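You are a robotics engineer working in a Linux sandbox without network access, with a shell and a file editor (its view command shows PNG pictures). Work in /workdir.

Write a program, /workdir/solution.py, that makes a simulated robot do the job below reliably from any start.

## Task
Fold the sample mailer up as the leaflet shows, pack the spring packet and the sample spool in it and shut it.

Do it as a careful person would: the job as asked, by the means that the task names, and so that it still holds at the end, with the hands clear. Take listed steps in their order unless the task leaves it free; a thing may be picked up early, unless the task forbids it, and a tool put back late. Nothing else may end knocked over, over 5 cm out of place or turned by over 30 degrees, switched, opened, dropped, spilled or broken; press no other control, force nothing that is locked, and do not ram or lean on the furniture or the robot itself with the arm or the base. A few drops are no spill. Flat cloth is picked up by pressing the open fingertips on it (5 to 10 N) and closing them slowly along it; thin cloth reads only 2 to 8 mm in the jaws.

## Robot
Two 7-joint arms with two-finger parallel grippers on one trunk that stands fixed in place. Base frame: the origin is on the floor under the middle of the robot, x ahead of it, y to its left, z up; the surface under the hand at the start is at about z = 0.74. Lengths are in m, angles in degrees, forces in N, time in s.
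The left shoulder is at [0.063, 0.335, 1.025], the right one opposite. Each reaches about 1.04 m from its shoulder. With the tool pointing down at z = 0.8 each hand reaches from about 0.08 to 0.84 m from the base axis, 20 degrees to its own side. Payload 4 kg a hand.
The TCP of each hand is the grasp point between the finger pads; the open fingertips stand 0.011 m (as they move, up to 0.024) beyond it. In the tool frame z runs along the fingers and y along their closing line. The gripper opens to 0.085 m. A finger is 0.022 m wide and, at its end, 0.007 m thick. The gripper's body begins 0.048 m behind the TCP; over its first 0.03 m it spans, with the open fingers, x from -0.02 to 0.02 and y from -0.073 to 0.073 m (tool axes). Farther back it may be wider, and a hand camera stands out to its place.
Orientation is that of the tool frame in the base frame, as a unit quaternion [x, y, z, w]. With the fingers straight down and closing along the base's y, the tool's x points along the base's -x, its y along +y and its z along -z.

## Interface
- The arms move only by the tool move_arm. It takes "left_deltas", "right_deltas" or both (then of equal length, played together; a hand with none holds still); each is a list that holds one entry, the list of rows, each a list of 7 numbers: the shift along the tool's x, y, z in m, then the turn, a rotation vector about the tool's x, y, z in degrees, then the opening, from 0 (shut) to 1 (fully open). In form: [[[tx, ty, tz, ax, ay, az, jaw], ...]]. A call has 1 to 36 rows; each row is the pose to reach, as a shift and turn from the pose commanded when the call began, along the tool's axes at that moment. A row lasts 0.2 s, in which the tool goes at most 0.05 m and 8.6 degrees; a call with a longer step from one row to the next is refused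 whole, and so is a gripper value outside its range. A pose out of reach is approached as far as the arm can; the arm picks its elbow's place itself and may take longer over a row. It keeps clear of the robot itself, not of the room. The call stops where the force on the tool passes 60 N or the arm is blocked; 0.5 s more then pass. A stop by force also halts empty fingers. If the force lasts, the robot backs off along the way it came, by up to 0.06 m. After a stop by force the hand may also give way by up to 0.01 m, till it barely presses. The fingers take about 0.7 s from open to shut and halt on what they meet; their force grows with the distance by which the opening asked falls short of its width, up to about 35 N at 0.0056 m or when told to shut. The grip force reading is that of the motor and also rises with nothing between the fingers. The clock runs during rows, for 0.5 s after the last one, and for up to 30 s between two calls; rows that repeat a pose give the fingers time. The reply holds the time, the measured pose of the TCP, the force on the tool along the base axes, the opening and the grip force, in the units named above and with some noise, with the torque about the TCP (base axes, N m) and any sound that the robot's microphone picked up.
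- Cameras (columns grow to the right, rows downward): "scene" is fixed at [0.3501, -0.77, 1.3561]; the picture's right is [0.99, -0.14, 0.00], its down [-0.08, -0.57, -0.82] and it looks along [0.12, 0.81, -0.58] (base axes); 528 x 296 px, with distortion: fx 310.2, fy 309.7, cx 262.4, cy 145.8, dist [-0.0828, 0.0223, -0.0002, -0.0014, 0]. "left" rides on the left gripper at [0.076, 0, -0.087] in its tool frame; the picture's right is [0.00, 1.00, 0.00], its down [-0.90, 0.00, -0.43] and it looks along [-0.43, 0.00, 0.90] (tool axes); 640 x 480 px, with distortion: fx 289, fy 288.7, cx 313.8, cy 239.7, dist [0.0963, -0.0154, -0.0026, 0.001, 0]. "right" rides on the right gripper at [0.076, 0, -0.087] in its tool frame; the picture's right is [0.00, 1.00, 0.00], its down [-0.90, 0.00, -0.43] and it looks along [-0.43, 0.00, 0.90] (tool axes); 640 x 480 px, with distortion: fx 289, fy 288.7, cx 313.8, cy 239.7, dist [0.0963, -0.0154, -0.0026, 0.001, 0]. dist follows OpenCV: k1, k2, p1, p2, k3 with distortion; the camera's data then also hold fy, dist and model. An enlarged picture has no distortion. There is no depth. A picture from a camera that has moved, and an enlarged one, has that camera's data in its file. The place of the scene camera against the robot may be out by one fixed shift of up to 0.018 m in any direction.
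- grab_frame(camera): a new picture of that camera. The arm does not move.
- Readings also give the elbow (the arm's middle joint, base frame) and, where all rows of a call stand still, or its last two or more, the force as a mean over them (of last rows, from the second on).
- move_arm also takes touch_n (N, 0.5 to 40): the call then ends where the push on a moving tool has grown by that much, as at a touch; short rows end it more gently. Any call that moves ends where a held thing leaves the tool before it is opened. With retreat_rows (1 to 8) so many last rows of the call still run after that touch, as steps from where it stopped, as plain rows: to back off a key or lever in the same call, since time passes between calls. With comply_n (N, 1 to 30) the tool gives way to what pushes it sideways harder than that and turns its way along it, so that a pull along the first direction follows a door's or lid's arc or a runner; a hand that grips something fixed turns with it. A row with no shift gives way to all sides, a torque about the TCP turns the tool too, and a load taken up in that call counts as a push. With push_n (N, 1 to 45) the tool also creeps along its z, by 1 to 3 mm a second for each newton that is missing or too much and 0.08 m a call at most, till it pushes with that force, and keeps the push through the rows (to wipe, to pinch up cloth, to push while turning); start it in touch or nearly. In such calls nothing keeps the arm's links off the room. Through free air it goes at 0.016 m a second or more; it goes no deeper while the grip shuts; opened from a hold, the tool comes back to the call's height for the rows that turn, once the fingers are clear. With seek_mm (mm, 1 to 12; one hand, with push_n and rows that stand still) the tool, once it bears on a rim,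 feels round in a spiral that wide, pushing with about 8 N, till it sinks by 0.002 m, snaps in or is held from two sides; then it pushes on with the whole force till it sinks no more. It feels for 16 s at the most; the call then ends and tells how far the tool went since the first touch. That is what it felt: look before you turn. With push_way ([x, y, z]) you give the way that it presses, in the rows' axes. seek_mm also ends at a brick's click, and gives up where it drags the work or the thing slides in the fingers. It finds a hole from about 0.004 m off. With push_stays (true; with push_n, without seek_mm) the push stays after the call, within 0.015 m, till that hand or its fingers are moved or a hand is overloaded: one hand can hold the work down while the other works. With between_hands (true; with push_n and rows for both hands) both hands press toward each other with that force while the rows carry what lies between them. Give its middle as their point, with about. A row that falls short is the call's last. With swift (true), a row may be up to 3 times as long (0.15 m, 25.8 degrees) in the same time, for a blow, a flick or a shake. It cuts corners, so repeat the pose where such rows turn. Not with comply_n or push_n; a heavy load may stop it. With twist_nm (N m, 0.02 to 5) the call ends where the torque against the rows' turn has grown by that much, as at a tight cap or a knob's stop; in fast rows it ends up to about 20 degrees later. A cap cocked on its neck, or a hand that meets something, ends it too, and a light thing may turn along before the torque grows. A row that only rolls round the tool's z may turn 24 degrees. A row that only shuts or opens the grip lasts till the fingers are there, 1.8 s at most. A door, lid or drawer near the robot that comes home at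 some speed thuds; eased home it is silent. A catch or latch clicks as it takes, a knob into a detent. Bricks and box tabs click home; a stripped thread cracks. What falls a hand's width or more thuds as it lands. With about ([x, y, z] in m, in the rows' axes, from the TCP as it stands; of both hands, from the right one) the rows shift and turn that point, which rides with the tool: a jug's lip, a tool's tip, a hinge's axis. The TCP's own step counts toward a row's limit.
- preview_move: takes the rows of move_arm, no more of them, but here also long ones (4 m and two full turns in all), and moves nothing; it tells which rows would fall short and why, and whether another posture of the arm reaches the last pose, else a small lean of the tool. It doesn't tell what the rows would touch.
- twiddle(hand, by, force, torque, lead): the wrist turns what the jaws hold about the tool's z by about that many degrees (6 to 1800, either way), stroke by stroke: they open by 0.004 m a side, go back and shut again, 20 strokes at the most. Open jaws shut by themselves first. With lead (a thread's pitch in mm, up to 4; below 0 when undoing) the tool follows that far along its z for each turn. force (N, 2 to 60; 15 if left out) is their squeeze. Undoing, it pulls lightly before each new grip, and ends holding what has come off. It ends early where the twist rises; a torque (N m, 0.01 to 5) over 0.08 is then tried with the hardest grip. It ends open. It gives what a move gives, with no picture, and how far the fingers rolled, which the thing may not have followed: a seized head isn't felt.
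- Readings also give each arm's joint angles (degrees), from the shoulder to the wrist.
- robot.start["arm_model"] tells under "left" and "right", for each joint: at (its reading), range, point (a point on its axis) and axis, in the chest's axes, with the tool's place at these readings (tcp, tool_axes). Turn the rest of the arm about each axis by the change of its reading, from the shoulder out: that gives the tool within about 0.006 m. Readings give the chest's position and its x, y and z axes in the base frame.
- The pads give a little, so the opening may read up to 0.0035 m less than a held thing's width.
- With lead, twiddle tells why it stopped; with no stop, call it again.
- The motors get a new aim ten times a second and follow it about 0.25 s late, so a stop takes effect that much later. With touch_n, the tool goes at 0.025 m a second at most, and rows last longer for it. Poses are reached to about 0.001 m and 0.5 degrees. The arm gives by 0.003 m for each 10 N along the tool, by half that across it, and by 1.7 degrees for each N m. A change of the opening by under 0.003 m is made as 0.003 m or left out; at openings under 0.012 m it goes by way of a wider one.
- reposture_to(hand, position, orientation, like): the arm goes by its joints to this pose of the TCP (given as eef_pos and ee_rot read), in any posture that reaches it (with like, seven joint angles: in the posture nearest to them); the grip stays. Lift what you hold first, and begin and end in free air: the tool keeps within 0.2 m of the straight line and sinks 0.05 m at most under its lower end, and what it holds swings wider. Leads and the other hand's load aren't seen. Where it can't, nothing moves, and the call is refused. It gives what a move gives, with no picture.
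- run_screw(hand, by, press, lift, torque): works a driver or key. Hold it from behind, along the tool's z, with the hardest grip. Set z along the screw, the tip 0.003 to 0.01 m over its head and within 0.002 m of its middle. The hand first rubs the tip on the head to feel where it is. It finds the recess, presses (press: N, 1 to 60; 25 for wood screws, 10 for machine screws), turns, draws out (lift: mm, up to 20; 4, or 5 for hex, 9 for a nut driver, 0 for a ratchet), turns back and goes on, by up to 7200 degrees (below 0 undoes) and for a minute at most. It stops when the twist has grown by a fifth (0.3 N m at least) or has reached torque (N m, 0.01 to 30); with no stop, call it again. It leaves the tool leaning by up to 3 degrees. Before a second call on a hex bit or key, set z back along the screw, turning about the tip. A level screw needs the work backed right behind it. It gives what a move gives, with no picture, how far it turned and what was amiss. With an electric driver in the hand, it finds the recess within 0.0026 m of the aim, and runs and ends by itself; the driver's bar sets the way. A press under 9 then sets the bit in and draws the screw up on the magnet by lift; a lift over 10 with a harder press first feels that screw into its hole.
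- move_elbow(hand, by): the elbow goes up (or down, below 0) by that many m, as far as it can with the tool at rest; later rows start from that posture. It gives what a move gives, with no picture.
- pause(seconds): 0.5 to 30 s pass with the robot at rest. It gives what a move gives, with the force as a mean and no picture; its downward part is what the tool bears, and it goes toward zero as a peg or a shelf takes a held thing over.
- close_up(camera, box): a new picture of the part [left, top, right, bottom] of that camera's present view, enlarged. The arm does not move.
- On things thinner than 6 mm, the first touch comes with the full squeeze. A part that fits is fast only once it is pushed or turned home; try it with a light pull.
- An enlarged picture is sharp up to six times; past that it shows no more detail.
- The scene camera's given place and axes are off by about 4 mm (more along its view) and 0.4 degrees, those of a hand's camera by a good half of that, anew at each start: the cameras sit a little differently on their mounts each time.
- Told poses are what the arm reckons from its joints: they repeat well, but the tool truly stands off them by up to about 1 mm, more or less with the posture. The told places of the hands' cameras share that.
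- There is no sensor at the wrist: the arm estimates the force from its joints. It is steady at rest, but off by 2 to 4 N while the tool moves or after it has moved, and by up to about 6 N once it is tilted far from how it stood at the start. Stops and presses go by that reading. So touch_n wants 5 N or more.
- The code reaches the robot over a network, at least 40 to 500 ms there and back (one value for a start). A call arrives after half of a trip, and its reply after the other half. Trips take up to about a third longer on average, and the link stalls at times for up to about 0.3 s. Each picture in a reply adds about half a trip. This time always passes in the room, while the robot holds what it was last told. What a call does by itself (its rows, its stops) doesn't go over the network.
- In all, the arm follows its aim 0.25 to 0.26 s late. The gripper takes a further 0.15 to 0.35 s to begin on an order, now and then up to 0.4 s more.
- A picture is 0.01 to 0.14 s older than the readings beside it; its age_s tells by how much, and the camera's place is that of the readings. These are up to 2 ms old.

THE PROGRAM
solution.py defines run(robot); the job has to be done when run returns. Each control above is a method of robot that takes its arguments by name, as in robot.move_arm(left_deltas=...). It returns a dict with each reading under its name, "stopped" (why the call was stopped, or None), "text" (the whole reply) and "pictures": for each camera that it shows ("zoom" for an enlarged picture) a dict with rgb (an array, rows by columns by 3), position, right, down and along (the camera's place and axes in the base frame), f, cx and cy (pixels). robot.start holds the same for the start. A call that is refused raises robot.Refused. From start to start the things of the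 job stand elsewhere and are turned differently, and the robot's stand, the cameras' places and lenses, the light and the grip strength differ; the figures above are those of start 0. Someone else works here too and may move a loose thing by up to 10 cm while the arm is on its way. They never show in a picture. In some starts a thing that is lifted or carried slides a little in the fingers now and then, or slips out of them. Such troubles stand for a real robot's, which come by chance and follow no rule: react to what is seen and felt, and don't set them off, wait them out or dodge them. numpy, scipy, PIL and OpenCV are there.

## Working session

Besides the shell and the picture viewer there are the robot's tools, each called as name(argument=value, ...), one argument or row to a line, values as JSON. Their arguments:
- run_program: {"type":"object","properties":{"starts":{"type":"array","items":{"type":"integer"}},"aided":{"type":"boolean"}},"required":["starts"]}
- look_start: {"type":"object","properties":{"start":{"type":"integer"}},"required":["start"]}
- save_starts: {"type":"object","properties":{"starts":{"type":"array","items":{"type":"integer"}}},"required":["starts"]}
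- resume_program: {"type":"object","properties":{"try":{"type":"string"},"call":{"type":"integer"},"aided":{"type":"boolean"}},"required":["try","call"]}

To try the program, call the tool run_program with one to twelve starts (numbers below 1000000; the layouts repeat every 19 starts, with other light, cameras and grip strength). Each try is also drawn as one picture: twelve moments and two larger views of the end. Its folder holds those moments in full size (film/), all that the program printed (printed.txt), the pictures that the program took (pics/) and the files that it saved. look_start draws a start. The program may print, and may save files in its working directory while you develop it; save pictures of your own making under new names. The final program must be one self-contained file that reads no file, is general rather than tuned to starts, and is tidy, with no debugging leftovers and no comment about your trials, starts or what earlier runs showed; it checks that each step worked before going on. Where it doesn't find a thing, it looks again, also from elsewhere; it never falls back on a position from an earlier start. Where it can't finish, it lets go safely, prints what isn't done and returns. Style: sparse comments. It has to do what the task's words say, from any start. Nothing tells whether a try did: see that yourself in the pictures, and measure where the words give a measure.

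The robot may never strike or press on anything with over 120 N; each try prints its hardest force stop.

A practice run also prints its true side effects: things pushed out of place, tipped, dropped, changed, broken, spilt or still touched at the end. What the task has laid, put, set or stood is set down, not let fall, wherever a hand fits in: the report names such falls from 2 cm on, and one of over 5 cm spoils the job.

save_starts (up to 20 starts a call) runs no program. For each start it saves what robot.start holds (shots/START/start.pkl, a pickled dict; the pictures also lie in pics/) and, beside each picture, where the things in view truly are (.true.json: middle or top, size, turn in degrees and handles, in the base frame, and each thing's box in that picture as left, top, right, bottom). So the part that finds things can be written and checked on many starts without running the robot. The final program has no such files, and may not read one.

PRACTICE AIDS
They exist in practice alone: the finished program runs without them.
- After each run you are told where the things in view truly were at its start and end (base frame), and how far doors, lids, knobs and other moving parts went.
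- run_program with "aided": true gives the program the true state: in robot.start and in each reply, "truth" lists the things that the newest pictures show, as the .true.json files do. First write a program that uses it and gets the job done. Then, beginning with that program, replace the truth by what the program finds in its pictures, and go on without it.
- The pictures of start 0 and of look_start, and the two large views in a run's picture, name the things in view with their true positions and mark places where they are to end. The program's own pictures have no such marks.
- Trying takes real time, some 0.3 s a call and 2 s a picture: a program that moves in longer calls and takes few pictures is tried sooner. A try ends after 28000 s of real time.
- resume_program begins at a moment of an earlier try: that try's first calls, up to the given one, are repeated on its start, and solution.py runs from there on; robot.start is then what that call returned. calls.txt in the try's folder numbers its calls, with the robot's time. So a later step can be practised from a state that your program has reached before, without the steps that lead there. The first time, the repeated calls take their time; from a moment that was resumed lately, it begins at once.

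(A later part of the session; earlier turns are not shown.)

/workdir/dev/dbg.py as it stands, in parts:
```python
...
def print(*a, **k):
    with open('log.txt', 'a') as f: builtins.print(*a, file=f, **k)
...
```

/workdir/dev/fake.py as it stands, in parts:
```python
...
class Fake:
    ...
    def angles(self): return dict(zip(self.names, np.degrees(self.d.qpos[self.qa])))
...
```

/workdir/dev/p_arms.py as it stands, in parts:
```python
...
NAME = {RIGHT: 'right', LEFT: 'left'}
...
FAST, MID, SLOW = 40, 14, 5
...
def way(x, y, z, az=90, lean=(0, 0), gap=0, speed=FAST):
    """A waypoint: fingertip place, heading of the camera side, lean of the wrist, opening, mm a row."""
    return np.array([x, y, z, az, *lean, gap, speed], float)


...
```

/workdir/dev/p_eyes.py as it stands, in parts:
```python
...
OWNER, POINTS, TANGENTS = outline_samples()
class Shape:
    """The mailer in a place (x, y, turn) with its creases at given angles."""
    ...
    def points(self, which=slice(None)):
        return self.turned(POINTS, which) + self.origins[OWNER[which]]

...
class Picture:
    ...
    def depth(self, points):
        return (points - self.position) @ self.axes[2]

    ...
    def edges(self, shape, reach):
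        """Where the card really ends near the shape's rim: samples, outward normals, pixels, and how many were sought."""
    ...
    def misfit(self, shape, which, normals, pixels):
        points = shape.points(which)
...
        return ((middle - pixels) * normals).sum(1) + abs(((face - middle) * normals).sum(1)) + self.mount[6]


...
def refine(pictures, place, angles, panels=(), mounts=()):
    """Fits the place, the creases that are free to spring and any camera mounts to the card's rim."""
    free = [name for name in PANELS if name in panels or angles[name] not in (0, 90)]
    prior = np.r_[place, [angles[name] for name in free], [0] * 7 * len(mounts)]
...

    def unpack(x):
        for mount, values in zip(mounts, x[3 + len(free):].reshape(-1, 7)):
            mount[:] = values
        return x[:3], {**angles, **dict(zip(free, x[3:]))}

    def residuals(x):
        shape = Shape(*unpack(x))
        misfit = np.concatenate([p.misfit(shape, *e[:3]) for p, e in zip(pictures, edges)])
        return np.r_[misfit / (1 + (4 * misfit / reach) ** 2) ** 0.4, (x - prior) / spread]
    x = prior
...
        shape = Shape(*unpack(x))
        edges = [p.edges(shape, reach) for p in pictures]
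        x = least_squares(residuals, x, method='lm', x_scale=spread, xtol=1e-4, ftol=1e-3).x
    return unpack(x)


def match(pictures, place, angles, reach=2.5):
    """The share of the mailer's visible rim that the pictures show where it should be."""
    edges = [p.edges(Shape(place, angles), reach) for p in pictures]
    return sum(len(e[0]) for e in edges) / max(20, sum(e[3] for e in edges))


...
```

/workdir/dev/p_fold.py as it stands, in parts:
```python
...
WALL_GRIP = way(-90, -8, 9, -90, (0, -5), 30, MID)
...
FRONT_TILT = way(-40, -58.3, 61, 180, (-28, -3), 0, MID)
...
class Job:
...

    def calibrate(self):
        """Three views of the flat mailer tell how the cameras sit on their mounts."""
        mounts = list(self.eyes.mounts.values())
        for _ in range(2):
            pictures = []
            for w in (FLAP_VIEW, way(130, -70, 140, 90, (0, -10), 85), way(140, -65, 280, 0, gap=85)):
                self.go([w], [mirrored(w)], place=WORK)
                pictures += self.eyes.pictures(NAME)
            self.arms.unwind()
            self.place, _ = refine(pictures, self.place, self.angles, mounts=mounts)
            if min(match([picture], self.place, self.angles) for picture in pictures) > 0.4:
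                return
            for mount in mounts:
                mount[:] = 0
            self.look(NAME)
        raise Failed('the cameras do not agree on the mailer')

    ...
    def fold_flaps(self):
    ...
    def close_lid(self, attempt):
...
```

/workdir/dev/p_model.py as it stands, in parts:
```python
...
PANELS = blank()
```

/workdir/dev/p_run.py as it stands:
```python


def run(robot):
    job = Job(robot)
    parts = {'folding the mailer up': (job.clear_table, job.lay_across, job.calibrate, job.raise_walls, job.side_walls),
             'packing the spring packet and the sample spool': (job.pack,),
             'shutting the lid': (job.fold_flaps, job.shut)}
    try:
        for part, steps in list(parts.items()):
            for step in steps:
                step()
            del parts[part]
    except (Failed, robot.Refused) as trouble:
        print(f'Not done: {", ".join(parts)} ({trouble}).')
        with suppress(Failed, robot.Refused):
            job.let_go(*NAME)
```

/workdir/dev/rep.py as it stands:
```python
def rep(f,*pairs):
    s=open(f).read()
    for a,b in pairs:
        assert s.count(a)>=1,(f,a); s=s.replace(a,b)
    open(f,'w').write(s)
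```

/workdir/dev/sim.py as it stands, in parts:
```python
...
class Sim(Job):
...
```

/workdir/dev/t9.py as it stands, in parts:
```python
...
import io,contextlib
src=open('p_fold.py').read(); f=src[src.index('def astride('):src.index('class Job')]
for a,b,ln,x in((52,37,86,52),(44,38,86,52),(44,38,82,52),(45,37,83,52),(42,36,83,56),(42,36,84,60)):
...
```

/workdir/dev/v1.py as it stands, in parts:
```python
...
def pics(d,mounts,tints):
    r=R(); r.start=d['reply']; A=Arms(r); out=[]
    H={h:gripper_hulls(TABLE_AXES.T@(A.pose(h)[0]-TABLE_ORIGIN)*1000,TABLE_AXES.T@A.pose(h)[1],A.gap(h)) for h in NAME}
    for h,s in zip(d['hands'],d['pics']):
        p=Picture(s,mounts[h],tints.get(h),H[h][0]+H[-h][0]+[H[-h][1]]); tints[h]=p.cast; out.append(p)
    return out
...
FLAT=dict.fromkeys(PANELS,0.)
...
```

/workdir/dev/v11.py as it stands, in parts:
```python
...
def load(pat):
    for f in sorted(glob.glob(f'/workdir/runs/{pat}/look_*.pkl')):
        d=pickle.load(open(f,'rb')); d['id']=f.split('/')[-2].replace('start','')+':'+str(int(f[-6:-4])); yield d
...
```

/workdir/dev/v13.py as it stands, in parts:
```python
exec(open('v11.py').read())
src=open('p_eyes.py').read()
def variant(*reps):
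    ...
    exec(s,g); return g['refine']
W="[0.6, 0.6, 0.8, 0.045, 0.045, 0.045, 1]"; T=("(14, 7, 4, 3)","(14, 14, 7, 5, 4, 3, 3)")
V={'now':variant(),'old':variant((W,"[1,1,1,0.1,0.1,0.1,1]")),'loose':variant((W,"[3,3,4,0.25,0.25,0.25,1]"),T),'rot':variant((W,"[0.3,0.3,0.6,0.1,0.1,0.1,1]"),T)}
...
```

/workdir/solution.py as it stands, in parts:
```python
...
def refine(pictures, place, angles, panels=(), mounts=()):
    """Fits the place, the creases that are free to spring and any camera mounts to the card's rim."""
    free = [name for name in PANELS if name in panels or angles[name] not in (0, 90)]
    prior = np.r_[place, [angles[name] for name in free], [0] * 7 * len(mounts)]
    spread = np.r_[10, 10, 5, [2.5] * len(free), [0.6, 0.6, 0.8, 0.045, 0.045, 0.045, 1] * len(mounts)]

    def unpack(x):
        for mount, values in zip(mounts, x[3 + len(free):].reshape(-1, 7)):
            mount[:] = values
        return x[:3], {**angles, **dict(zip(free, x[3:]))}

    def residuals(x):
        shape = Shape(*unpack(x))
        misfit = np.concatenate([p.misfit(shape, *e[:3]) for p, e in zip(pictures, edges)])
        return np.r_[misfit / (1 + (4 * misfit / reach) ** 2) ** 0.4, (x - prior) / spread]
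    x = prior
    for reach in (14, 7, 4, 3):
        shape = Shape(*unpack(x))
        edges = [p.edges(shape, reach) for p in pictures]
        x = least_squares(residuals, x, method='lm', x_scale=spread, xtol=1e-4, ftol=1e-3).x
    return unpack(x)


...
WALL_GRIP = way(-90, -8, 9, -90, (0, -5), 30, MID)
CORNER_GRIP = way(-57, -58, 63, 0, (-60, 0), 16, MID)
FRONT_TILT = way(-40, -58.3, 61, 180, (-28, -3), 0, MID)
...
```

View /tmp/a.png

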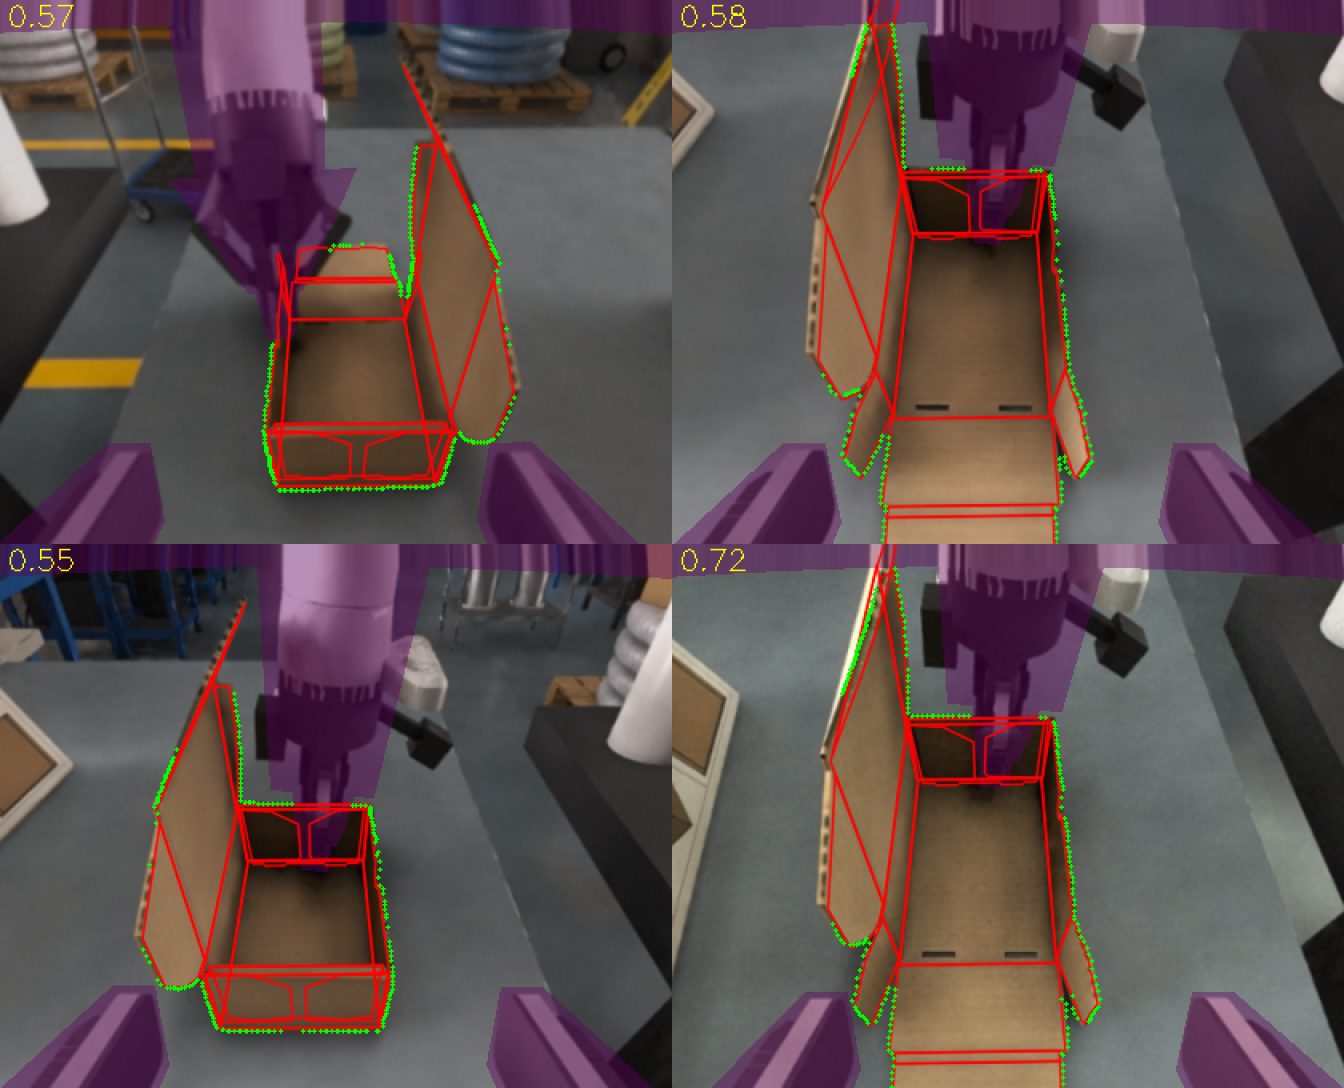

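```bash
cd /workdir/dev; python3 - <<'E'
from rep import rep
rep('p_eyes.py',("[0.6, 0.6, 0.8, 0.045, 0.045, 0.045, 1]","[3, 3, 4, 0.25, 0.25, 0.25, 1]"),("for reach in (14, 7, 4, 3):","for reach in (14, 14, 7, 5, 4, 3) if mounts else (14, 7, 4, 3):"))
rep('p_fold.py',("CORNER_GRIP = way(-57, -58, 63, 0, (-60, 0), 16, MID)","CORNER_GRIP = way(-51, -58, 63, 0, (-58, 0), 16, MID)"))
E
cat > v17.py <<'E'
exec(open('v11.py').read())
SEG=np.r_[0,np.cumsum((abs(np.diff(TANGENTS,axis=0)).sum(1)>1e-6)|(np.diff(OWNER)!=0))]; R={}; names=list(PANELS)
def note(kind,P,pl,an):
    S=Shape(pl,an)
    for p in P:
        e=p.edges(S,4); m=-p.misfit(S,*e[:3])*p.depth(S.points(e[0]))/289
        for s in set(SEG[e[0]]):
            k=SEG[e[0]]==s
            if k.sum()>=5: c=POINTS[SEG==s].mean(0); R_.setdefault((kind,names[OWNER[SEG==s][0]].replace('left ','').replace('right ',''),round(c[0]*(p.hand if kind!='flat' else np.sign(c[0]))),round(c[1])),[]).append(np.median(m[k]))
R_={}
class R: pass
for r in sorted(glob.glob('/workdir/runs/045*')):
    D=list(load(r.split('/')[-1])); i=[d['kind'] for d in D].index('calibrate')
    M={h:np.zeros(7) for h in NAME}; P=[p for d in D[i:i+3] for p in pics(d,M,d['casts'])]; note('flat',P,*refine(P,D[i]['guess'],FLAT,(),list(M.values())))
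    for j,d in enumerate(D[:-1]):
        if d['kind'] in('view','put_in'):
            P=pics(d,M,d['casts']); pl,an=refine(P,d['guess'],D[j+1]['angles']); note('box',P,pl,an)
for k,v in sorted(R_.items()):
    if len(v)>12 and abs(np.mean(v))>0.35: print(*k,len(v),'%.1f +- %.1f'%(np.mean(v),np.std(v)))
E
cat > t10.py <<'E'
exec(open('sim.py').read())
import io,contextlib
for mu,e in((0.75,(0,0,0)),(0.9,(4,3,0)),(0.75,(-4,-3,0))):
    with contextlib.redirect_stdout(io.StringIO()) as o:
        S=Sim('packed',err=e,mu_card=0.6,mu_pad=mu); S.was=S.r.angles(); S.fold_flaps(); S.close_lid(0)
    print(mu,e,[l.split(' off')[0] for l in o.getvalue().split('\n') if re.match('half|edge|pressed',l)],sorted(set(re.findall(r'[lr](?:[OTI]|fe)/[RL]\.\S*|\w+/[RL]\.\w_(?:link|finger)\S*',o.getvalue()))),re.findall(r"\{.*\}",o.getvalue()))
E
python3 v17.py > /tmp/v17.txt & python3 t10.py; wait; cat /tmp/v17.txt
```

```text
0.75 (0, 0, 0) ['half t=60 B=91 L=39 lW=100 K=118', 'edge t=63 L=57 lW=94', 'pressed t=72 F=85 L=92 K=88'] ['K/R.a_finger:3', 'lT/L.b_link:2', 'lT/L.b_link:3', 'lW/L.a_finger:4', 'lW/L.b_finger:3', 'rW/R.b_finger:4'] ["{'right': (0, [-43, 101, -89, 142, -9, -45, 18])}"]
0.9 (4, 3, 0) ['half t=60 B=91 L=36 lW=99 K=118', 'edge t=63 L=57 lW=93', 'pressed t=72 F=85 L=92 K=87'] ['K/R.a_finger:3', 'lT/L.b_link:2', 'lT/L.b_link:4', 'lW/L.a_finger:4', 'lW/L.b_finger:5', 'rW/R.b_finger:4'] ["{'right': (0, [-43, 102, -89, 141, -9, -45, 18])}"]
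0.75 (-4, -3, 0) ['half t=69 L=42 lW=103 K=117', 'edge t=72 L=59 lW=93 K=114', 'pressed t=81 F=85 L=92 K=87'] ['K/R.a_finger:3', 'lW/L.a_finger:5', 'lW/L.b_finger:3', 'rW/R.b_finger:7'] ["{'right': (0, [-43, 101, -89, 142, -9, -45, 18])}"]Traceback (most recent call last):
  File "/workdir/dev/v17.py", line 17, in <module>
    P=pics(d,M,d['casts']); pl,an=refine(P,d['guess'],D[j+1]['angles']); note('box',P,pl,an)
                                                                         ~~~~^^^^^^^^^^^^^^^
  File "/workdir/dev/v17.py", line 9, in note
    if k.sum()>=5: c=POINTS[SEG==s].mean(0); R_.setdefault((kind,names[OWNER[SEG==s][0]].replace('left ','').replace('right ',''),round(c[0]*(p.hand if kind!='flat' else np.sign(c[0]))),round(c[1])),[]).append(np.median(m[k]))
                                                                                                                                              ^^^^^^
AttributeError: 'Picture' object has no attribute 'hand'
```

```bash
cd /workdir/dev; sed -i 's/p.hand if/np.sign(p.position[0]) if/' v17.py; python3 v17.py > /tmp/v17.txt & python3 - <<'E' | cut -c1-200
exec(open('sim.py').read())
S=Sim('packed',err=(0,0,0),mu_card=0.6,mu_pad=0.75); S.was=S.r.angles(); S.fold_flaps()
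E
wait; cat /tmp/v17.txt | paste - - -
```

```text
taken t=7 F=89 off [-0.6 -0.9 -0.2] tilt 0 peak 2 hands 184 arms 119 LOCKLOCK 
      now base/lI:1 base/rI:1 F/R.a_pad:34 F/R.b_pad:34 lI/lfe:2 rI/rfe:2 lI/lbe:1 rI/rbe:1 | was 
wing t=18 B=89 lW=180 off [ 1.  -0.3 -0.7] tilt 1 peak 7 hands 999 arms 466 LOCKLOCK 
      now base/lI:1 base/rI:1 F/R.a_pad:34 F/R.b_pad:34 lI/lfe:1 rI/rfe:1 L/L.a_pad:17 L/L.b_pad:19 lW/L.a_pad:18 lW/L.b_pad:16 lI/lbe:1 rI/rbe:1 | was lW/L.a_finger:4
taken t=28 B=87 lW=94 off [ 0.6 -1.5  0.1] tilt 0 peak 3 hands 999 arms 572 LOCKLOCK 
      now base/lI:1 base/rI:1 F/L.a_pad:34 F/L.b_pad:34 lI/lfe:2 rI/rfe:2 lI/lbe:1 rI/rbe:1 | was F/R.a_pad:34 F/R.b_pad:34 L/L.b_pad:3 lW/L.a_pad:3
wing t=37 B=89 rW=180 off [-1.1 -0.2  0.7] tilt 1 peak 7 hands 999 arms 628 LOCKLOCK 
      now base/lI:1 base/rI:1 F/L.a_pad:34 F/L.b_pad:34 lI/lfe:1 rI/rfe:1 L/R.a_pad:19 L/R.b_pad:17 rW/R.a_pad:16 rW/R.b_pad:18 lI/lbe:1 rI/rbe:1 | was rW/R.b_finger:4
tuck t=47 L=5 rW=94 K=100 off [-0.3 -0.1  0.3] tilt 0 peak 4 hands 999 arms 558 LOCKLOCK 
      now base/lI:1 base/rI:1 F/L.a_pad:34 F/L.b_pad:34 lI/lfe:2 rI/rfe:2 K/R.a_finger:3 lI/lbe:1 rI/rbe:1 | was L/R.a_pad:3 rW/R.b_pad:3
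box back 90 88 18 -0.6 +- 0.7	box front 90 -88 29 -0.4 +- 0.5	box front ear 90 -88 29 0.5 +- 0.5
box inner -225 0 24 0.9 +- 1.2	box inner -194 52 24 -0.6 +- 0.4	box inner 194 52 24 0.4 +- 0.3
box outer -156 0 62 -0.5 +- 0.8	box outer -125 58 24 -0.5 +- 0.4	box outer 93 0 50 -0.4 +- 0.2
box top -156 0 62 -0.9 +- 0.8	box wing -127 156 86 -0.4 +- 0.9	box wing -109 134 74 -0.6 +- 0.8
box wing -109 213 23 -0.6 +- 0.5	box wing 109 134 64 -0.5 +- 0.8	box wing 109 213 43 0.4 +- 0.3
flat front 50 -120 60 -0.5 +- 0.6	flat front ear 142 -82 60 0.4 +- 1.0	flat inner 194 -52 42 0.6 +- 1.3
flat tuck 77 248 54 0.4 +- 0.7	flat wing 127 156 62 0.4 +- 0.8	
```

```bash
cd /workdir/dev && cat build.sh && wc -l p_*.py
```

```text
#!/bin/bash
# build.sh [final] : debug build (logs + look pickles) or the tidy final file
cd /workdir/dev
if [ "$1" = final ]; then
  cat p_arms.py p_model.py p_eyes.py p_fold.py p_run.py | python3 -c "
import re,sys
s=sys.stdin.read()
s=s.replace('    def note(self, tag):\n        pass\n\n','')
s=re.sub(r'^ *self\.note\(.*\n','',s,flags=re.M).replace('except Upset as e:','except Upset:')
sys.stdout.write(s)" > ../solution.py
else
  (cat p_arms.py p_model.py p_eyes.py p_fold.py dbg.py; sed 's/= Job(robot)/= Watch(robot)/' ${1:-p_run.py}) > ../solution.py
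fi
python3 -m pyflakes ../solution.py 2>/dev/null | head; python3 -c "exec(open('/workdir/solution.py').read())" && wc -l ../solution.py
   176 p_arms.py
   276 p_eyes.py
   554 p_fold.py
   269 p_fold_anchor.py
   183 p_fold_old.py
   308 p_fold_v3.py
   456 p_fold_v4.py
   475 p_fold_v5.py
    31 p_model.py
     4 p_noeyes.py
    16 p_run.py
  2748 total
```

```bash
cd /workdir/dev && ./build.sh final && sed -n 1,420p ../solution.py
```

```text
1021 ../solution.py
import re
from contextlib import suppress

import cv2
import numpy as np
from scipy.optimize import least_squares
from scipy.spatial.transform import Rotation as Rot

# Table frame: mm, x to the robot's right, y ahead, z up from the table top.
TABLE_AXES = np.array([[0., 1, 0], [-1, 0, 0], [0, 0, 1]])
TABLE_ORIGIN = np.array([0, 0, 0.74])
RIGHT, LEFT = 1, -1
NAME = {RIGHT: 'right', LEFT: 'left'}
HOME_JOINTS = [0, 20, 0, 100, 0, 60, 0]
FAST, MID, SLOW = 40, 14, 5
PACKET, SPOOL = 'spring packet', 'sample spool'
WIDTH = {PACKET: 42, SPOOL: 52}
SQUEEZE = {PACKET: 37, SPOOL: 45}
ITEM_HEIGHT = 18.5
CARD = 2.8
TRUNK_DEPTH = 220
WORK = np.array([0., 500, 0])


class Failed(Exception):
    """A step can't be finished."""


class Upset(Failed):
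    """A move didn't go as planned; the step may be tried again."""


def turn(vector):
    return Rot.from_rotvec(vector, degrees=True).as_matrix()


def sin(a):
    return np.sin(np.radians(a))


def cos(a):
    return np.cos(np.radians(a))


def wrap(a, period=360):
    return (a + period / 2) % period - period / 2


def tip_length(gap):
    return np.sqrt(57.5 ** 2 - (gap / 2 - 5.7) ** 2) - 34


def way(x, y, z, az=90, lean=(0, 0), gap=0, speed=FAST):
    """A waypoint: fingertip place, heading of the camera side, lean of the wrist, opening, mm a row."""
    return np.array([x, y, z, az, *lean, gap, speed], float)


def fork(*args, **kwargs):
    """A waypoint that places the tip of the finger on the tool's +y side."""
    w = way(*args, **kwargs)
    w[:3] -= tool_axes(w)[:, 1] * w[6] / 2
    return w


def mirrored(w):
    return w * [-1, 1, 1, -1, -1, 1, 1, 1] + [0, 0, 0, 180, 0, 0, 0, 0]


def jaws(w, gap, speed=None):
    return np.r_[w[:6], gap, speed or w[7]]


def backed(w, distance):
    return np.r_[w[:3] - distance * tool_axes(w)[:, 2], w[3:]]


def dwell(w, rows):
    """Rows of a set length at one pose: rows that stand quite still would wait for the fingers."""
    return [backed(w, 0.3 * (k % 2)) for k in range(rows)]


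def tool_axes(w):
    return turn([-w[5], w[4], 0]) @ turn([0, 0, w[3]]) @ np.diag([1., -1, -1])


def tool_pose(w):
    axes = tool_axes(w)
    return TABLE_ORIGIN + TABLE_AXES @ (w[:3] - axes[:, 2] * tip_length(w[6])) / 1000, TABLE_AXES @ axes


def rows_between(a, b):
    (p, r), (q, s) = tool_pose(a), tool_pose(a + (b - a) / 50)
    length = max(50000 * np.linalg.norm(q - p), np.linalg.norm(b[:3] - a[:3]))
    angle = 50 * np.degrees(Rot.from_matrix(r.T @ s).magnitude())
    n = int(np.ceil(max(1, length / b[7], angle / 7.5, abs(b[6] - a[6]) / 20)))
    return [a + (b - a) * k / n for k in range(1, n + 1)]


class Arms:
    def __init__(self, robot):
        self.robot = robot
        self.reply = robot.start
        self.aim, self.at, self.clicks = {}, {}, 0
        for hand in NAME:
            self.sync(hand, 90, self.gap(hand))

    def pose(self, hand):
        name = NAME[hand]
        return np.array(self.reply[name + '_eef_pos']), Rot.from_quat(self.reply[name + '_ee_rot']).as_matrix()

    def table_pose(self, hand):
        position, axes = self.pose(hand)
        return TABLE_AXES.T @ (position - TABLE_ORIGIN) * 1000, TABLE_AXES.T @ axes

    def gap(self, hand):
        return float(np.clip(1000 * self.reply[NAME[hand] + '_finger_gap'], 0, 85))

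    def force(self, hand):
        return TABLE_AXES.T @ self.reply[NAME[hand] + '_wrist_force']

    def sync(self, hand, az, gap):
        self.aim[hand] = self.pose(hand)
        position, axes = self.table_pose(hand)
        back = -axes[:, 2]
        flat = np.hypot(*back[:2]) + 1e-9
        lean = back[:2] / flat * np.degrees(np.arctan2(flat, back[2]))
        side = turn([lean[1], -lean[0], 0]) @ axes[:, 0]
        az += wrap(np.degrees(np.arctan2(side[1], side[0])) - az)
        self.at[hand] = way(*(position + axes[:, 2] * tip_length(gap)), az, lean, gap)

    def wait(self, seconds):
        self.reply = self.robot.pause(seconds=seconds)

    def delta(self, hand, w):
        (p, r), (q, s) = self.aim[hand], tool_pose(w)
        return [*map(float, r.T @ (q - p)), *map(float, Rot.from_matrix(r.T @ s).as_rotvec(degrees=True)),
                float(np.clip(w[6] / 85, 0, 1))]

    def repose(self, hand, w):
        position, axes = tool_pose(w)
        self.reply = self.robot.reposture_to(hand=NAME[hand], position=position.tolist(),
                                             orientation=Rot.from_matrix(axes).as_quat().tolist(), like=HOME_JOINTS)
        self.sync(hand, w[3], self.at[hand][6])

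    def move(self, paths, carrying=False, **options):
        """Plays waypoint lists {hand: [...]} together."""
        rows = {hand: [r for a, b in zip([self.at[hand]] + path, path) for r in rows_between(a, b)]
                for hand, path in paths.items()}
        while rows:
            count = min(36, max(map(len, rows.values())))
            part = {hand: [r[min(k, len(r) - 1)] for k in range(count)] for hand, r in rows.items()}
            deltas = {NAME[hand] + '_deltas': [[self.delta(hand, w) for w in r]] for hand, r in part.items()}
            self.reply = self.robot.move_arm(**deltas, **options)
            why = self.reply['stopped']
            self.clicks += ' '.join(re.findall('heard:.*', self.reply['text'])).count('click')
            row = re.search(r'row (\d+)', why or '')
            count = int(np.clip(int(row.group(1)), 1, count)) if row else count
            for hand, r in part.items():
                self.at[hand], self.aim[hand] = r[count - 1], tool_pose(r[count - 1])
            rows = {hand: r[count:] for hand, r in rows.items() if r[count:]}
            for hand, w in list(self.at.items()):
                if why or NAME[hand] + ' hand out of reach' in self.reply['text']:
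                    self.sync(hand, w[3], w[6])
                    if why or hand in rows:
                        rows[hand] = rows_between(self.at[hand], np.r_[w[:7], FAST]) + rows.get(hand, [])
            if why and (carrying or 'left the tool' not in why):
                raise Upset(why)

    def unwind(self):
        """An upper arm that has tipped backward or sideways leaves too little room for later moves."""
        for hand, name in NAME.items():
            if self.reply[name + '_joint angles'][1] < 0:
                self.repose(hand, self.at[hand])
            if abs(self.reply[name + '_joint angles'][2]) > 25:
                self.reply = self.robot.move_elbow(hand=name, by=0.15)
                self.sync(hand, self.at[hand][3], self.at[hand][6])


def both_sides(half):
    return half + [(-x, y) for x, y in reversed(half)]


def blank():
    """The mailer's panels, flat, with the lid toward +y: parent, a point and the direction of the crease, outline."""
    ear = [(90, 60), (139, 60), (142, 63), (142, 101), (118, 115), (90, 117)]
    wing = [(82, 122), (100, 126.5), (118, 142.5), (136, 168.5), (136, 203), (82, 222.5)]
    inner = [(163.2, 53.5), (224, 51), (224, 41), (226.5, 39), (226.5, 20), (224, 18)]
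    panels = {
        'base': (None, (0, 56.5), (-1, 0), both_sides([(93.3, -56.5), (93.3, 56.5)])),
        'front': ('base', (0, -56.5), (-1, 0), both_sides([(90, -56.5), (90, -119.5), (11, -119.5), (9, -113), (3, -109)])),
        'back': (None, (0, 56.5), (1, 0), both_sides([(90, 56.5), (90, 119.5)])),
        'lid': ('back', (0, 119.5), (1, 0), both_sides([(82, 119.5), (82, 229.2)])),
        'tuck': ('lid', (0, 229.2), (1, 0), both_sides([(77, 229.2), (77, 266), (72, 279.5), (58, 285.5)])),
    }
    for side, name in NAME.items():
        for part, parent, x, outline in (
                ('front ear', 'front', 90, np.array(ear) * [1, -1]),
                ('back ear', 'back', 90, ear),
                ('outer', 'base', 93.3, [(93.3, -57.5), (156.3, -57.5), (156.3, 57.5), (93.3, 57.5)]),
                ('top', name + ' outer', 156.3, [(156.3, -53.5), (163.2, -53.5), (163.2, 53.5), (156.3, 53.5)]),
                ('inner', name + ' top', 163.2, inner + [(x, -y) for x, y in reversed(inner)]),
                ('wing', 'lid', 82, wing)):
            panels[f'{name} {part}'] = (parent, (side * x, 0), (0, -side), np.array(outline) * [side, 1])
    return panels


PANELS = blank()


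def outline_samples(step=4):
    """Points along all panels' outlines: the panel's number, the point and the outline's direction there."""
    rows = []
    for number, (*_, outline) in enumerate(PANELS.values()):
        corners = np.c_[outline, np.zeros(len(outline))]
        for a, b in zip(corners, np.roll(corners, -1, 0)):
            length = np.linalg.norm(b - a)
            count = int(length / step)
            rows += [(number, a + (b - a) * (k + 0.5) / count, (b - a) / length) for k in range(count)]
    return map(np.array, zip(*rows))


OWNER, POINTS, TANGENTS = outline_samples()


class Shape:
    """The mailer in a place (x, y, turn) with its creases at given angles."""

    def __init__(self, place, angles):
        poses = {None: (turn([0, 0, place[2]]), np.array([*place[:2], CARD / 2]))}
        bends = turn([[angles[name] * axis[0], angles[name] * axis[1], 0] for name, (_, _, axis, _) in PANELS.items()])
        for bend, (name, (parent, crease, _, _)) in zip(bends, PANELS.items()):
            axes, origin = poses[parent]
            poses[name] = axes @ bend, origin + axes @ (np.eye(3) - bend)[:, :2] @ crease
        self.axes, self.origins = map(np.array, zip(*(poses[name] for name in PANELS)))

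    def turned(self, vectors, which=slice(None)):
        return np.einsum('nij,nj->ni', self.axes[OWNER[which]], vectors[which])

    def points(self, which=slice(None)):
        return self.turned(POINTS, which) + self.origins[OWNER[which]]

    def outlines(self):
        return [origin + outline @ axes[:, :2].T for (*_, outline), axes, origin in zip(PANELS.values(), self.axes, self.origins)]


def gripper_hulls(position, axes, gap):
    def slab(x, y0, y1, z):
        return [(s * x, y, z) for s in (1, -1) for y in (y0, y1)]
    half, tip = gap / 2, tip_length(gap)
    pad = slab(12, half - 1, half + 9, tip + 1) + slab(13, half - 1, half + 15, tip - 40)
    links = slab(15, half - 3, half + 20, tip - 38) + slab(19, half - 3, half + 32, tip - 62) + slab(21, 0, 66, -100)
    body = slab(38, -42, 42, -75) + slab(48, -48, 48, -300)
    palm = slab(20, 0, 22, -62) + slab(30, 0, 30, -90)
    return [position + np.array(part) * [1, side, 1] @ axes.T for part in (pad, links, palm) for side in (1, -1)], position + np.array(body) @ axes.T


def sample(image, pixels, outside=0):
    flat = pixels.reshape(len(pixels), -1, 2).astype(np.float32)
    return cv2.remap(image, flat, None, cv2.INTER_LINEAR, borderValue=outside).reshape(pixels.shape[:-1] + image.shape[2:])


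def table_colour(colours):
    """The table fills most of a picture from above, and is less red than the card."""
    order = np.argsort(colours[:, 0] - colours[:, 2])
    table = colours[order[len(order) // 10:4 * len(order) // 10]]
    return np.median(table - table.mean(1, keepdims=True), 0)


class Picture:
    """A hand camera's picture without distortion. Its tint is 0 on the table and about 0.6 on the card."""

    def __init__(self, shot, mount, cast, hulls):
        self.mount = mount
        self.position = TABLE_AXES.T @ (np.array(shot['position']) - TABLE_ORIGIN) * 1000
        self.axes = np.array([shot['right'], shot['down'], shot['along']]) @ TABLE_AXES
        self.focus, self.centre = np.array([shot['f'], shot.get('fy', shot['f'])]), np.array([shot['cx'], shot['cy']])
        lens = np.r_[np.c_[np.diag(self.focus), self.centre], [[0, 0, 1]]]
        size = shot['rgb'].shape[:2]
        maps = cv2.initUndistortRectifyMap(lens, np.array(shot.get('dist', np.zeros(5))), None, lens, size[::-1], cv2.CV_32FC1)
        rgb = cv2.GaussianBlur(cv2.remap(np.float32(shot['rgb']), *maps, cv2.INTER_LINEAR, borderMode=cv2.BORDER_REPLICATE), (0, 0), 0.6)
        self.clear = np.float32(cv2.remap(np.ones(size, np.float32), *maps, cv2.INTER_LINEAR) > 0.99)
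        for hull in hulls:
            if self.depth(hull).min() > 5:
                cv2.fillConvexPoly(self.clear, cv2.convexHull(self.project(hull).round().astype(np.int32)), 0)
        self.log = log = np.log(rgb + 4)
        self.cast = table_colour(log[self.clear > 0]) if cast is None else cast
        red, green, blue = cv2.split(log - self.cast)
        self.tint = np.where(rgb[..., 0] > 245, np.maximum(red - blue, 1.6 * (green - blue)), red - blue)
        card = (self.tint > 0.38) & (self.tint < 1.2)
        self.evidence = np.where(card, 1, -0.1 - 0.9 * self.clear)
        self.remoteness = np.minimum(cv2.distanceTransform(np.uint8(~card), cv2.DIST_L2, 3) / 20, 0.3 + 0.7 * self.clear)
        grey = log.mean(2)
        self.slope = np.dstack([cv2.Sobel(grey, -1, 1, 0, scale=1 / 8), cv2.Sobel(grey, -1, 0, 1, scale=1 / 8)])
        bright = (grey > cv2.blur(grey, (61, 61)) - 0.3) & (self.tint > 0)
        self.colour = {PACKET: np.clip(15 * (red - 2 * green + blue), 0, 7) * bright * self.clear,
                       SPOOL: 2 * self.clear * (self.tint < -0.4)}
        self.contrast = {PACKET: (green + blue) / 2, SPOOL: -self.tint}

    def depth(self, points):
        return (points - self.position) @ self.axes[2]

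    def project(self, points):
        seen = ((points - self.position) @ self.axes.T - self.mount[:3]) @ turn(self.mount[3:6])
        return self.centre + self.focus * seen[..., :2] / np.maximum(seen[..., 2:], 5)

    def silhouette(self, shape):
        mask = np.zeros(self.tint.shape, np.uint8)
        for outline in shape.outlines():
            if self.depth(outline).min() > 5:
                cv2.fillPoly(mask, [(16 * self.project(outline)).round().astype(np.int32)], 1, shift=4)
        return mask

    def normals(self, shape, which=slice(None)):
        points = shape.points(which)
        pixels = self.project(points)
        along = self.project(points + shape.turned(TANGENTS, which)) - pixels
        length = np.linalg.norm(along, axis=1) + 1e-9
        return pixels, along[:, ::-1] * [1, -1] / length[:, None], length

    def agreement(self, shape, panel):
        """How well the shape covers the card, and how sharp the picture is along one panel's outline."""
        number = list(PANELS).index(panel)
        pixels, normals, length = self.normals(shape, OWNER == number)
        sharp = np.max([abs((sample(self.slope, pixels + k * normals) * normals).sum(1)) for k in (-1.5, 0, 1.5)], 0)
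        sight = shape.points(OWNER == number).mean(0) - self.position
        # Seen edge on, the outline runs along one line twice.
        weight = np.clip(0.3 + abs(shape.axes[number, :, 2] @ sight) / np.linalg.norm(sight), 0.5, 1)
        return self.evidence[self.silhouette(shape) > 0].sum() + 250 * weight * (np.minimum(sharp, 0.1) - 0.03) @ length

    def edges(self, shape, reach):
        """Where the card really ends near the shape's rim: samples, outward normals, pixels, and how many were sought."""
        pixels, normals, length = self.normals(shape)
        mask = self.silhouette(shape).astype(np.float32)
        covered = [np.mean([sample(mask, pixels + s * k * normals, 0.5) for k in (2, 3, 4)], 0) for s in (-1, 1)]
        normals *= np.sign(covered[0] - covered[1])[:, None]
        which = np.flatnonzero((abs(covered[0] - covered[1]) > 0.95) & (sample(mask, pixels + 1.3 * normals) < 0.5) & (length > 0.3)
                               & (sample(self.clear, pixels) > 0.5) & (self.depth(shape.points()) > 30))
        if not len(which):
            return which, normals[which], pixels[which], 0
        offsets = np.arange(-reach - 3, reach + 3.1, 0.25)
        profile = sample(np.clip(self.tint, 0, 0.7), pixels[which, None] + offsets[:, None] * normals[which, None])
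        fall = profile[:, 8:-16] - profile[:, 16:-8]
        fall *= (profile[:, :-24] > 0.42) & (profile[:, 24:] < 0.36)
        best = fall.argmax(1)
        found = (fall.max(1) > 0.1) & (best > 0) & (best < fall.shape[1] - 1)
        return which[found], normals[which][found], (pixels[which] + offsets[12 + best, None] * normals[which])[found], len(which)

    def misfit(self, shape, which, normals, pixels):
        points = shape.points(which)
        middle, face = self.project(points), self.project(points + CARD / 2 * shape.axes[OWNER[which], :, 2])
        return ((middle - pixels) * normals).sum(1) + abs(((face - middle) * normals).sum(1)) + self.mount[6]


def search_place(pictures, place, angles, span, turn_span):
    points = Shape((0, 0, 0), angles).points(slice(None, None, 9))
    for reach, step in (([span, span, turn_span], [20, 20, 10]), ([24, 24, 12], [4, 4, 2])):
        x, y, turns = (c + np.arange(-r, r + 1, s) for c, r, s in zip(place, reach, step))
        shifts = np.stack(np.meshgrid(x, y, 0), -1).reshape(-1, 1, 3)
        cost = np.array([sum(sample(p.remoteness, p.project(points @ turn([0, 0, -a]) + shifts), 0.3).mean(1) for p in pictures)
                         for a in turns])
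        a, k = np.unravel_index(cost.argmin(), cost.shape)
        place = np.array([*shifts[k, 0, :2], wrap(turns[a])])
    return place


def search_angles(pictures, place, angles, panels):
    angles = dict(angles)
    for panel in tuple(panels) * 2:
        def score(angle):
            shape = Shape(place, {**angles, panel: angle})
            return sum(p.agreement(shape, panel) for p in pictures)
        angles[panel] = max(np.arange(-30. if 'ear' in panel else 0., 93 if panel == 'lid' else 106, 3), key=score)
    return angles


def refine(pictures, place, angles, panels=(), mounts=()):
    """Fits the place, the creases that are free to spring and any camera mounts to the card's rim."""
    free = [name for name in PANELS if name in panels or angles[name] not in (0, 90)]
    prior = np.r_[place, [angles[name] for name in free], [0] * 7 * len(mounts)]
    spread = np.r_[10, 10, 5, [2.5] * len(free), [3, 3, 4, 0.25, 0.25, 0.25, 1] * len(mounts)]

    def unpack(x):
        for mount, values in zip(mounts, x[3 + len(free):].reshape(-1, 7)):
            mount[:] = values
        return x[:3], {**angles, **dict(zip(free, x[3:]))}

    def residuals(x):
        shape = Shape(*unpack(x))
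        misfit = np.concatenate([p.misfit(shape, *e[:3]) for p, e in zip(pictures, edges)])
        return np.r_[misfit / (1 + (4 * misfit / reach) ** 2) ** 0.4, (x - prior) / spread]
    x = prior
    for reach in (14, 14, 7, 5, 4, 3) if mounts else (14, 7, 4, 3):
        shape = Shape(*unpack(x))
        edges = [p.edges(shape, reach) for p in pictures]
        x = least_squares(residuals, x, method='lm', x_scale=spread, xtol=1e-4, ftol=1e-3).x
    return unpack(x)


def match(pictures, place, angles, reach=2.5):
    """The share of the mailer's visible rim that the pictures show where it should be."""
    edges = [p.edges(Shape(place, angles), reach) for p in pictures]
    return sum(len(e[0]) for e in edges) / max(20, sum(e[3] for e in edges))


def item_rim(item):
    """Points round the item's top and the outward directions there, in four stretches."""
    if item == SPOOL:
        outward = turn(np.arange(48)[:, None] * [0, 0, 7.5])[:, :, 0]
        return 26 * outward, outward
    outward = np.repeat([[1, 0, 0], [0, 1, 0], [-1, 0, 0], [0, -1, 0]], 12, 0)
    return (outward + np.tile(np.linspace(-0.85, 0.85, 12), 4)[:, None] * outward[:, [1, 0, 2]]) * [35, 21, 0], outward


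def grid(centre, span, step):
    offsets = np.arange(-span, span + step / 2, step)
    return np.dstack(np.meshgrid(centre[0] + offsets, centre[1] + offsets, ITEM_HEIGHT))


def fit_item(picture, item, centre):
    def contrast(heading):
```

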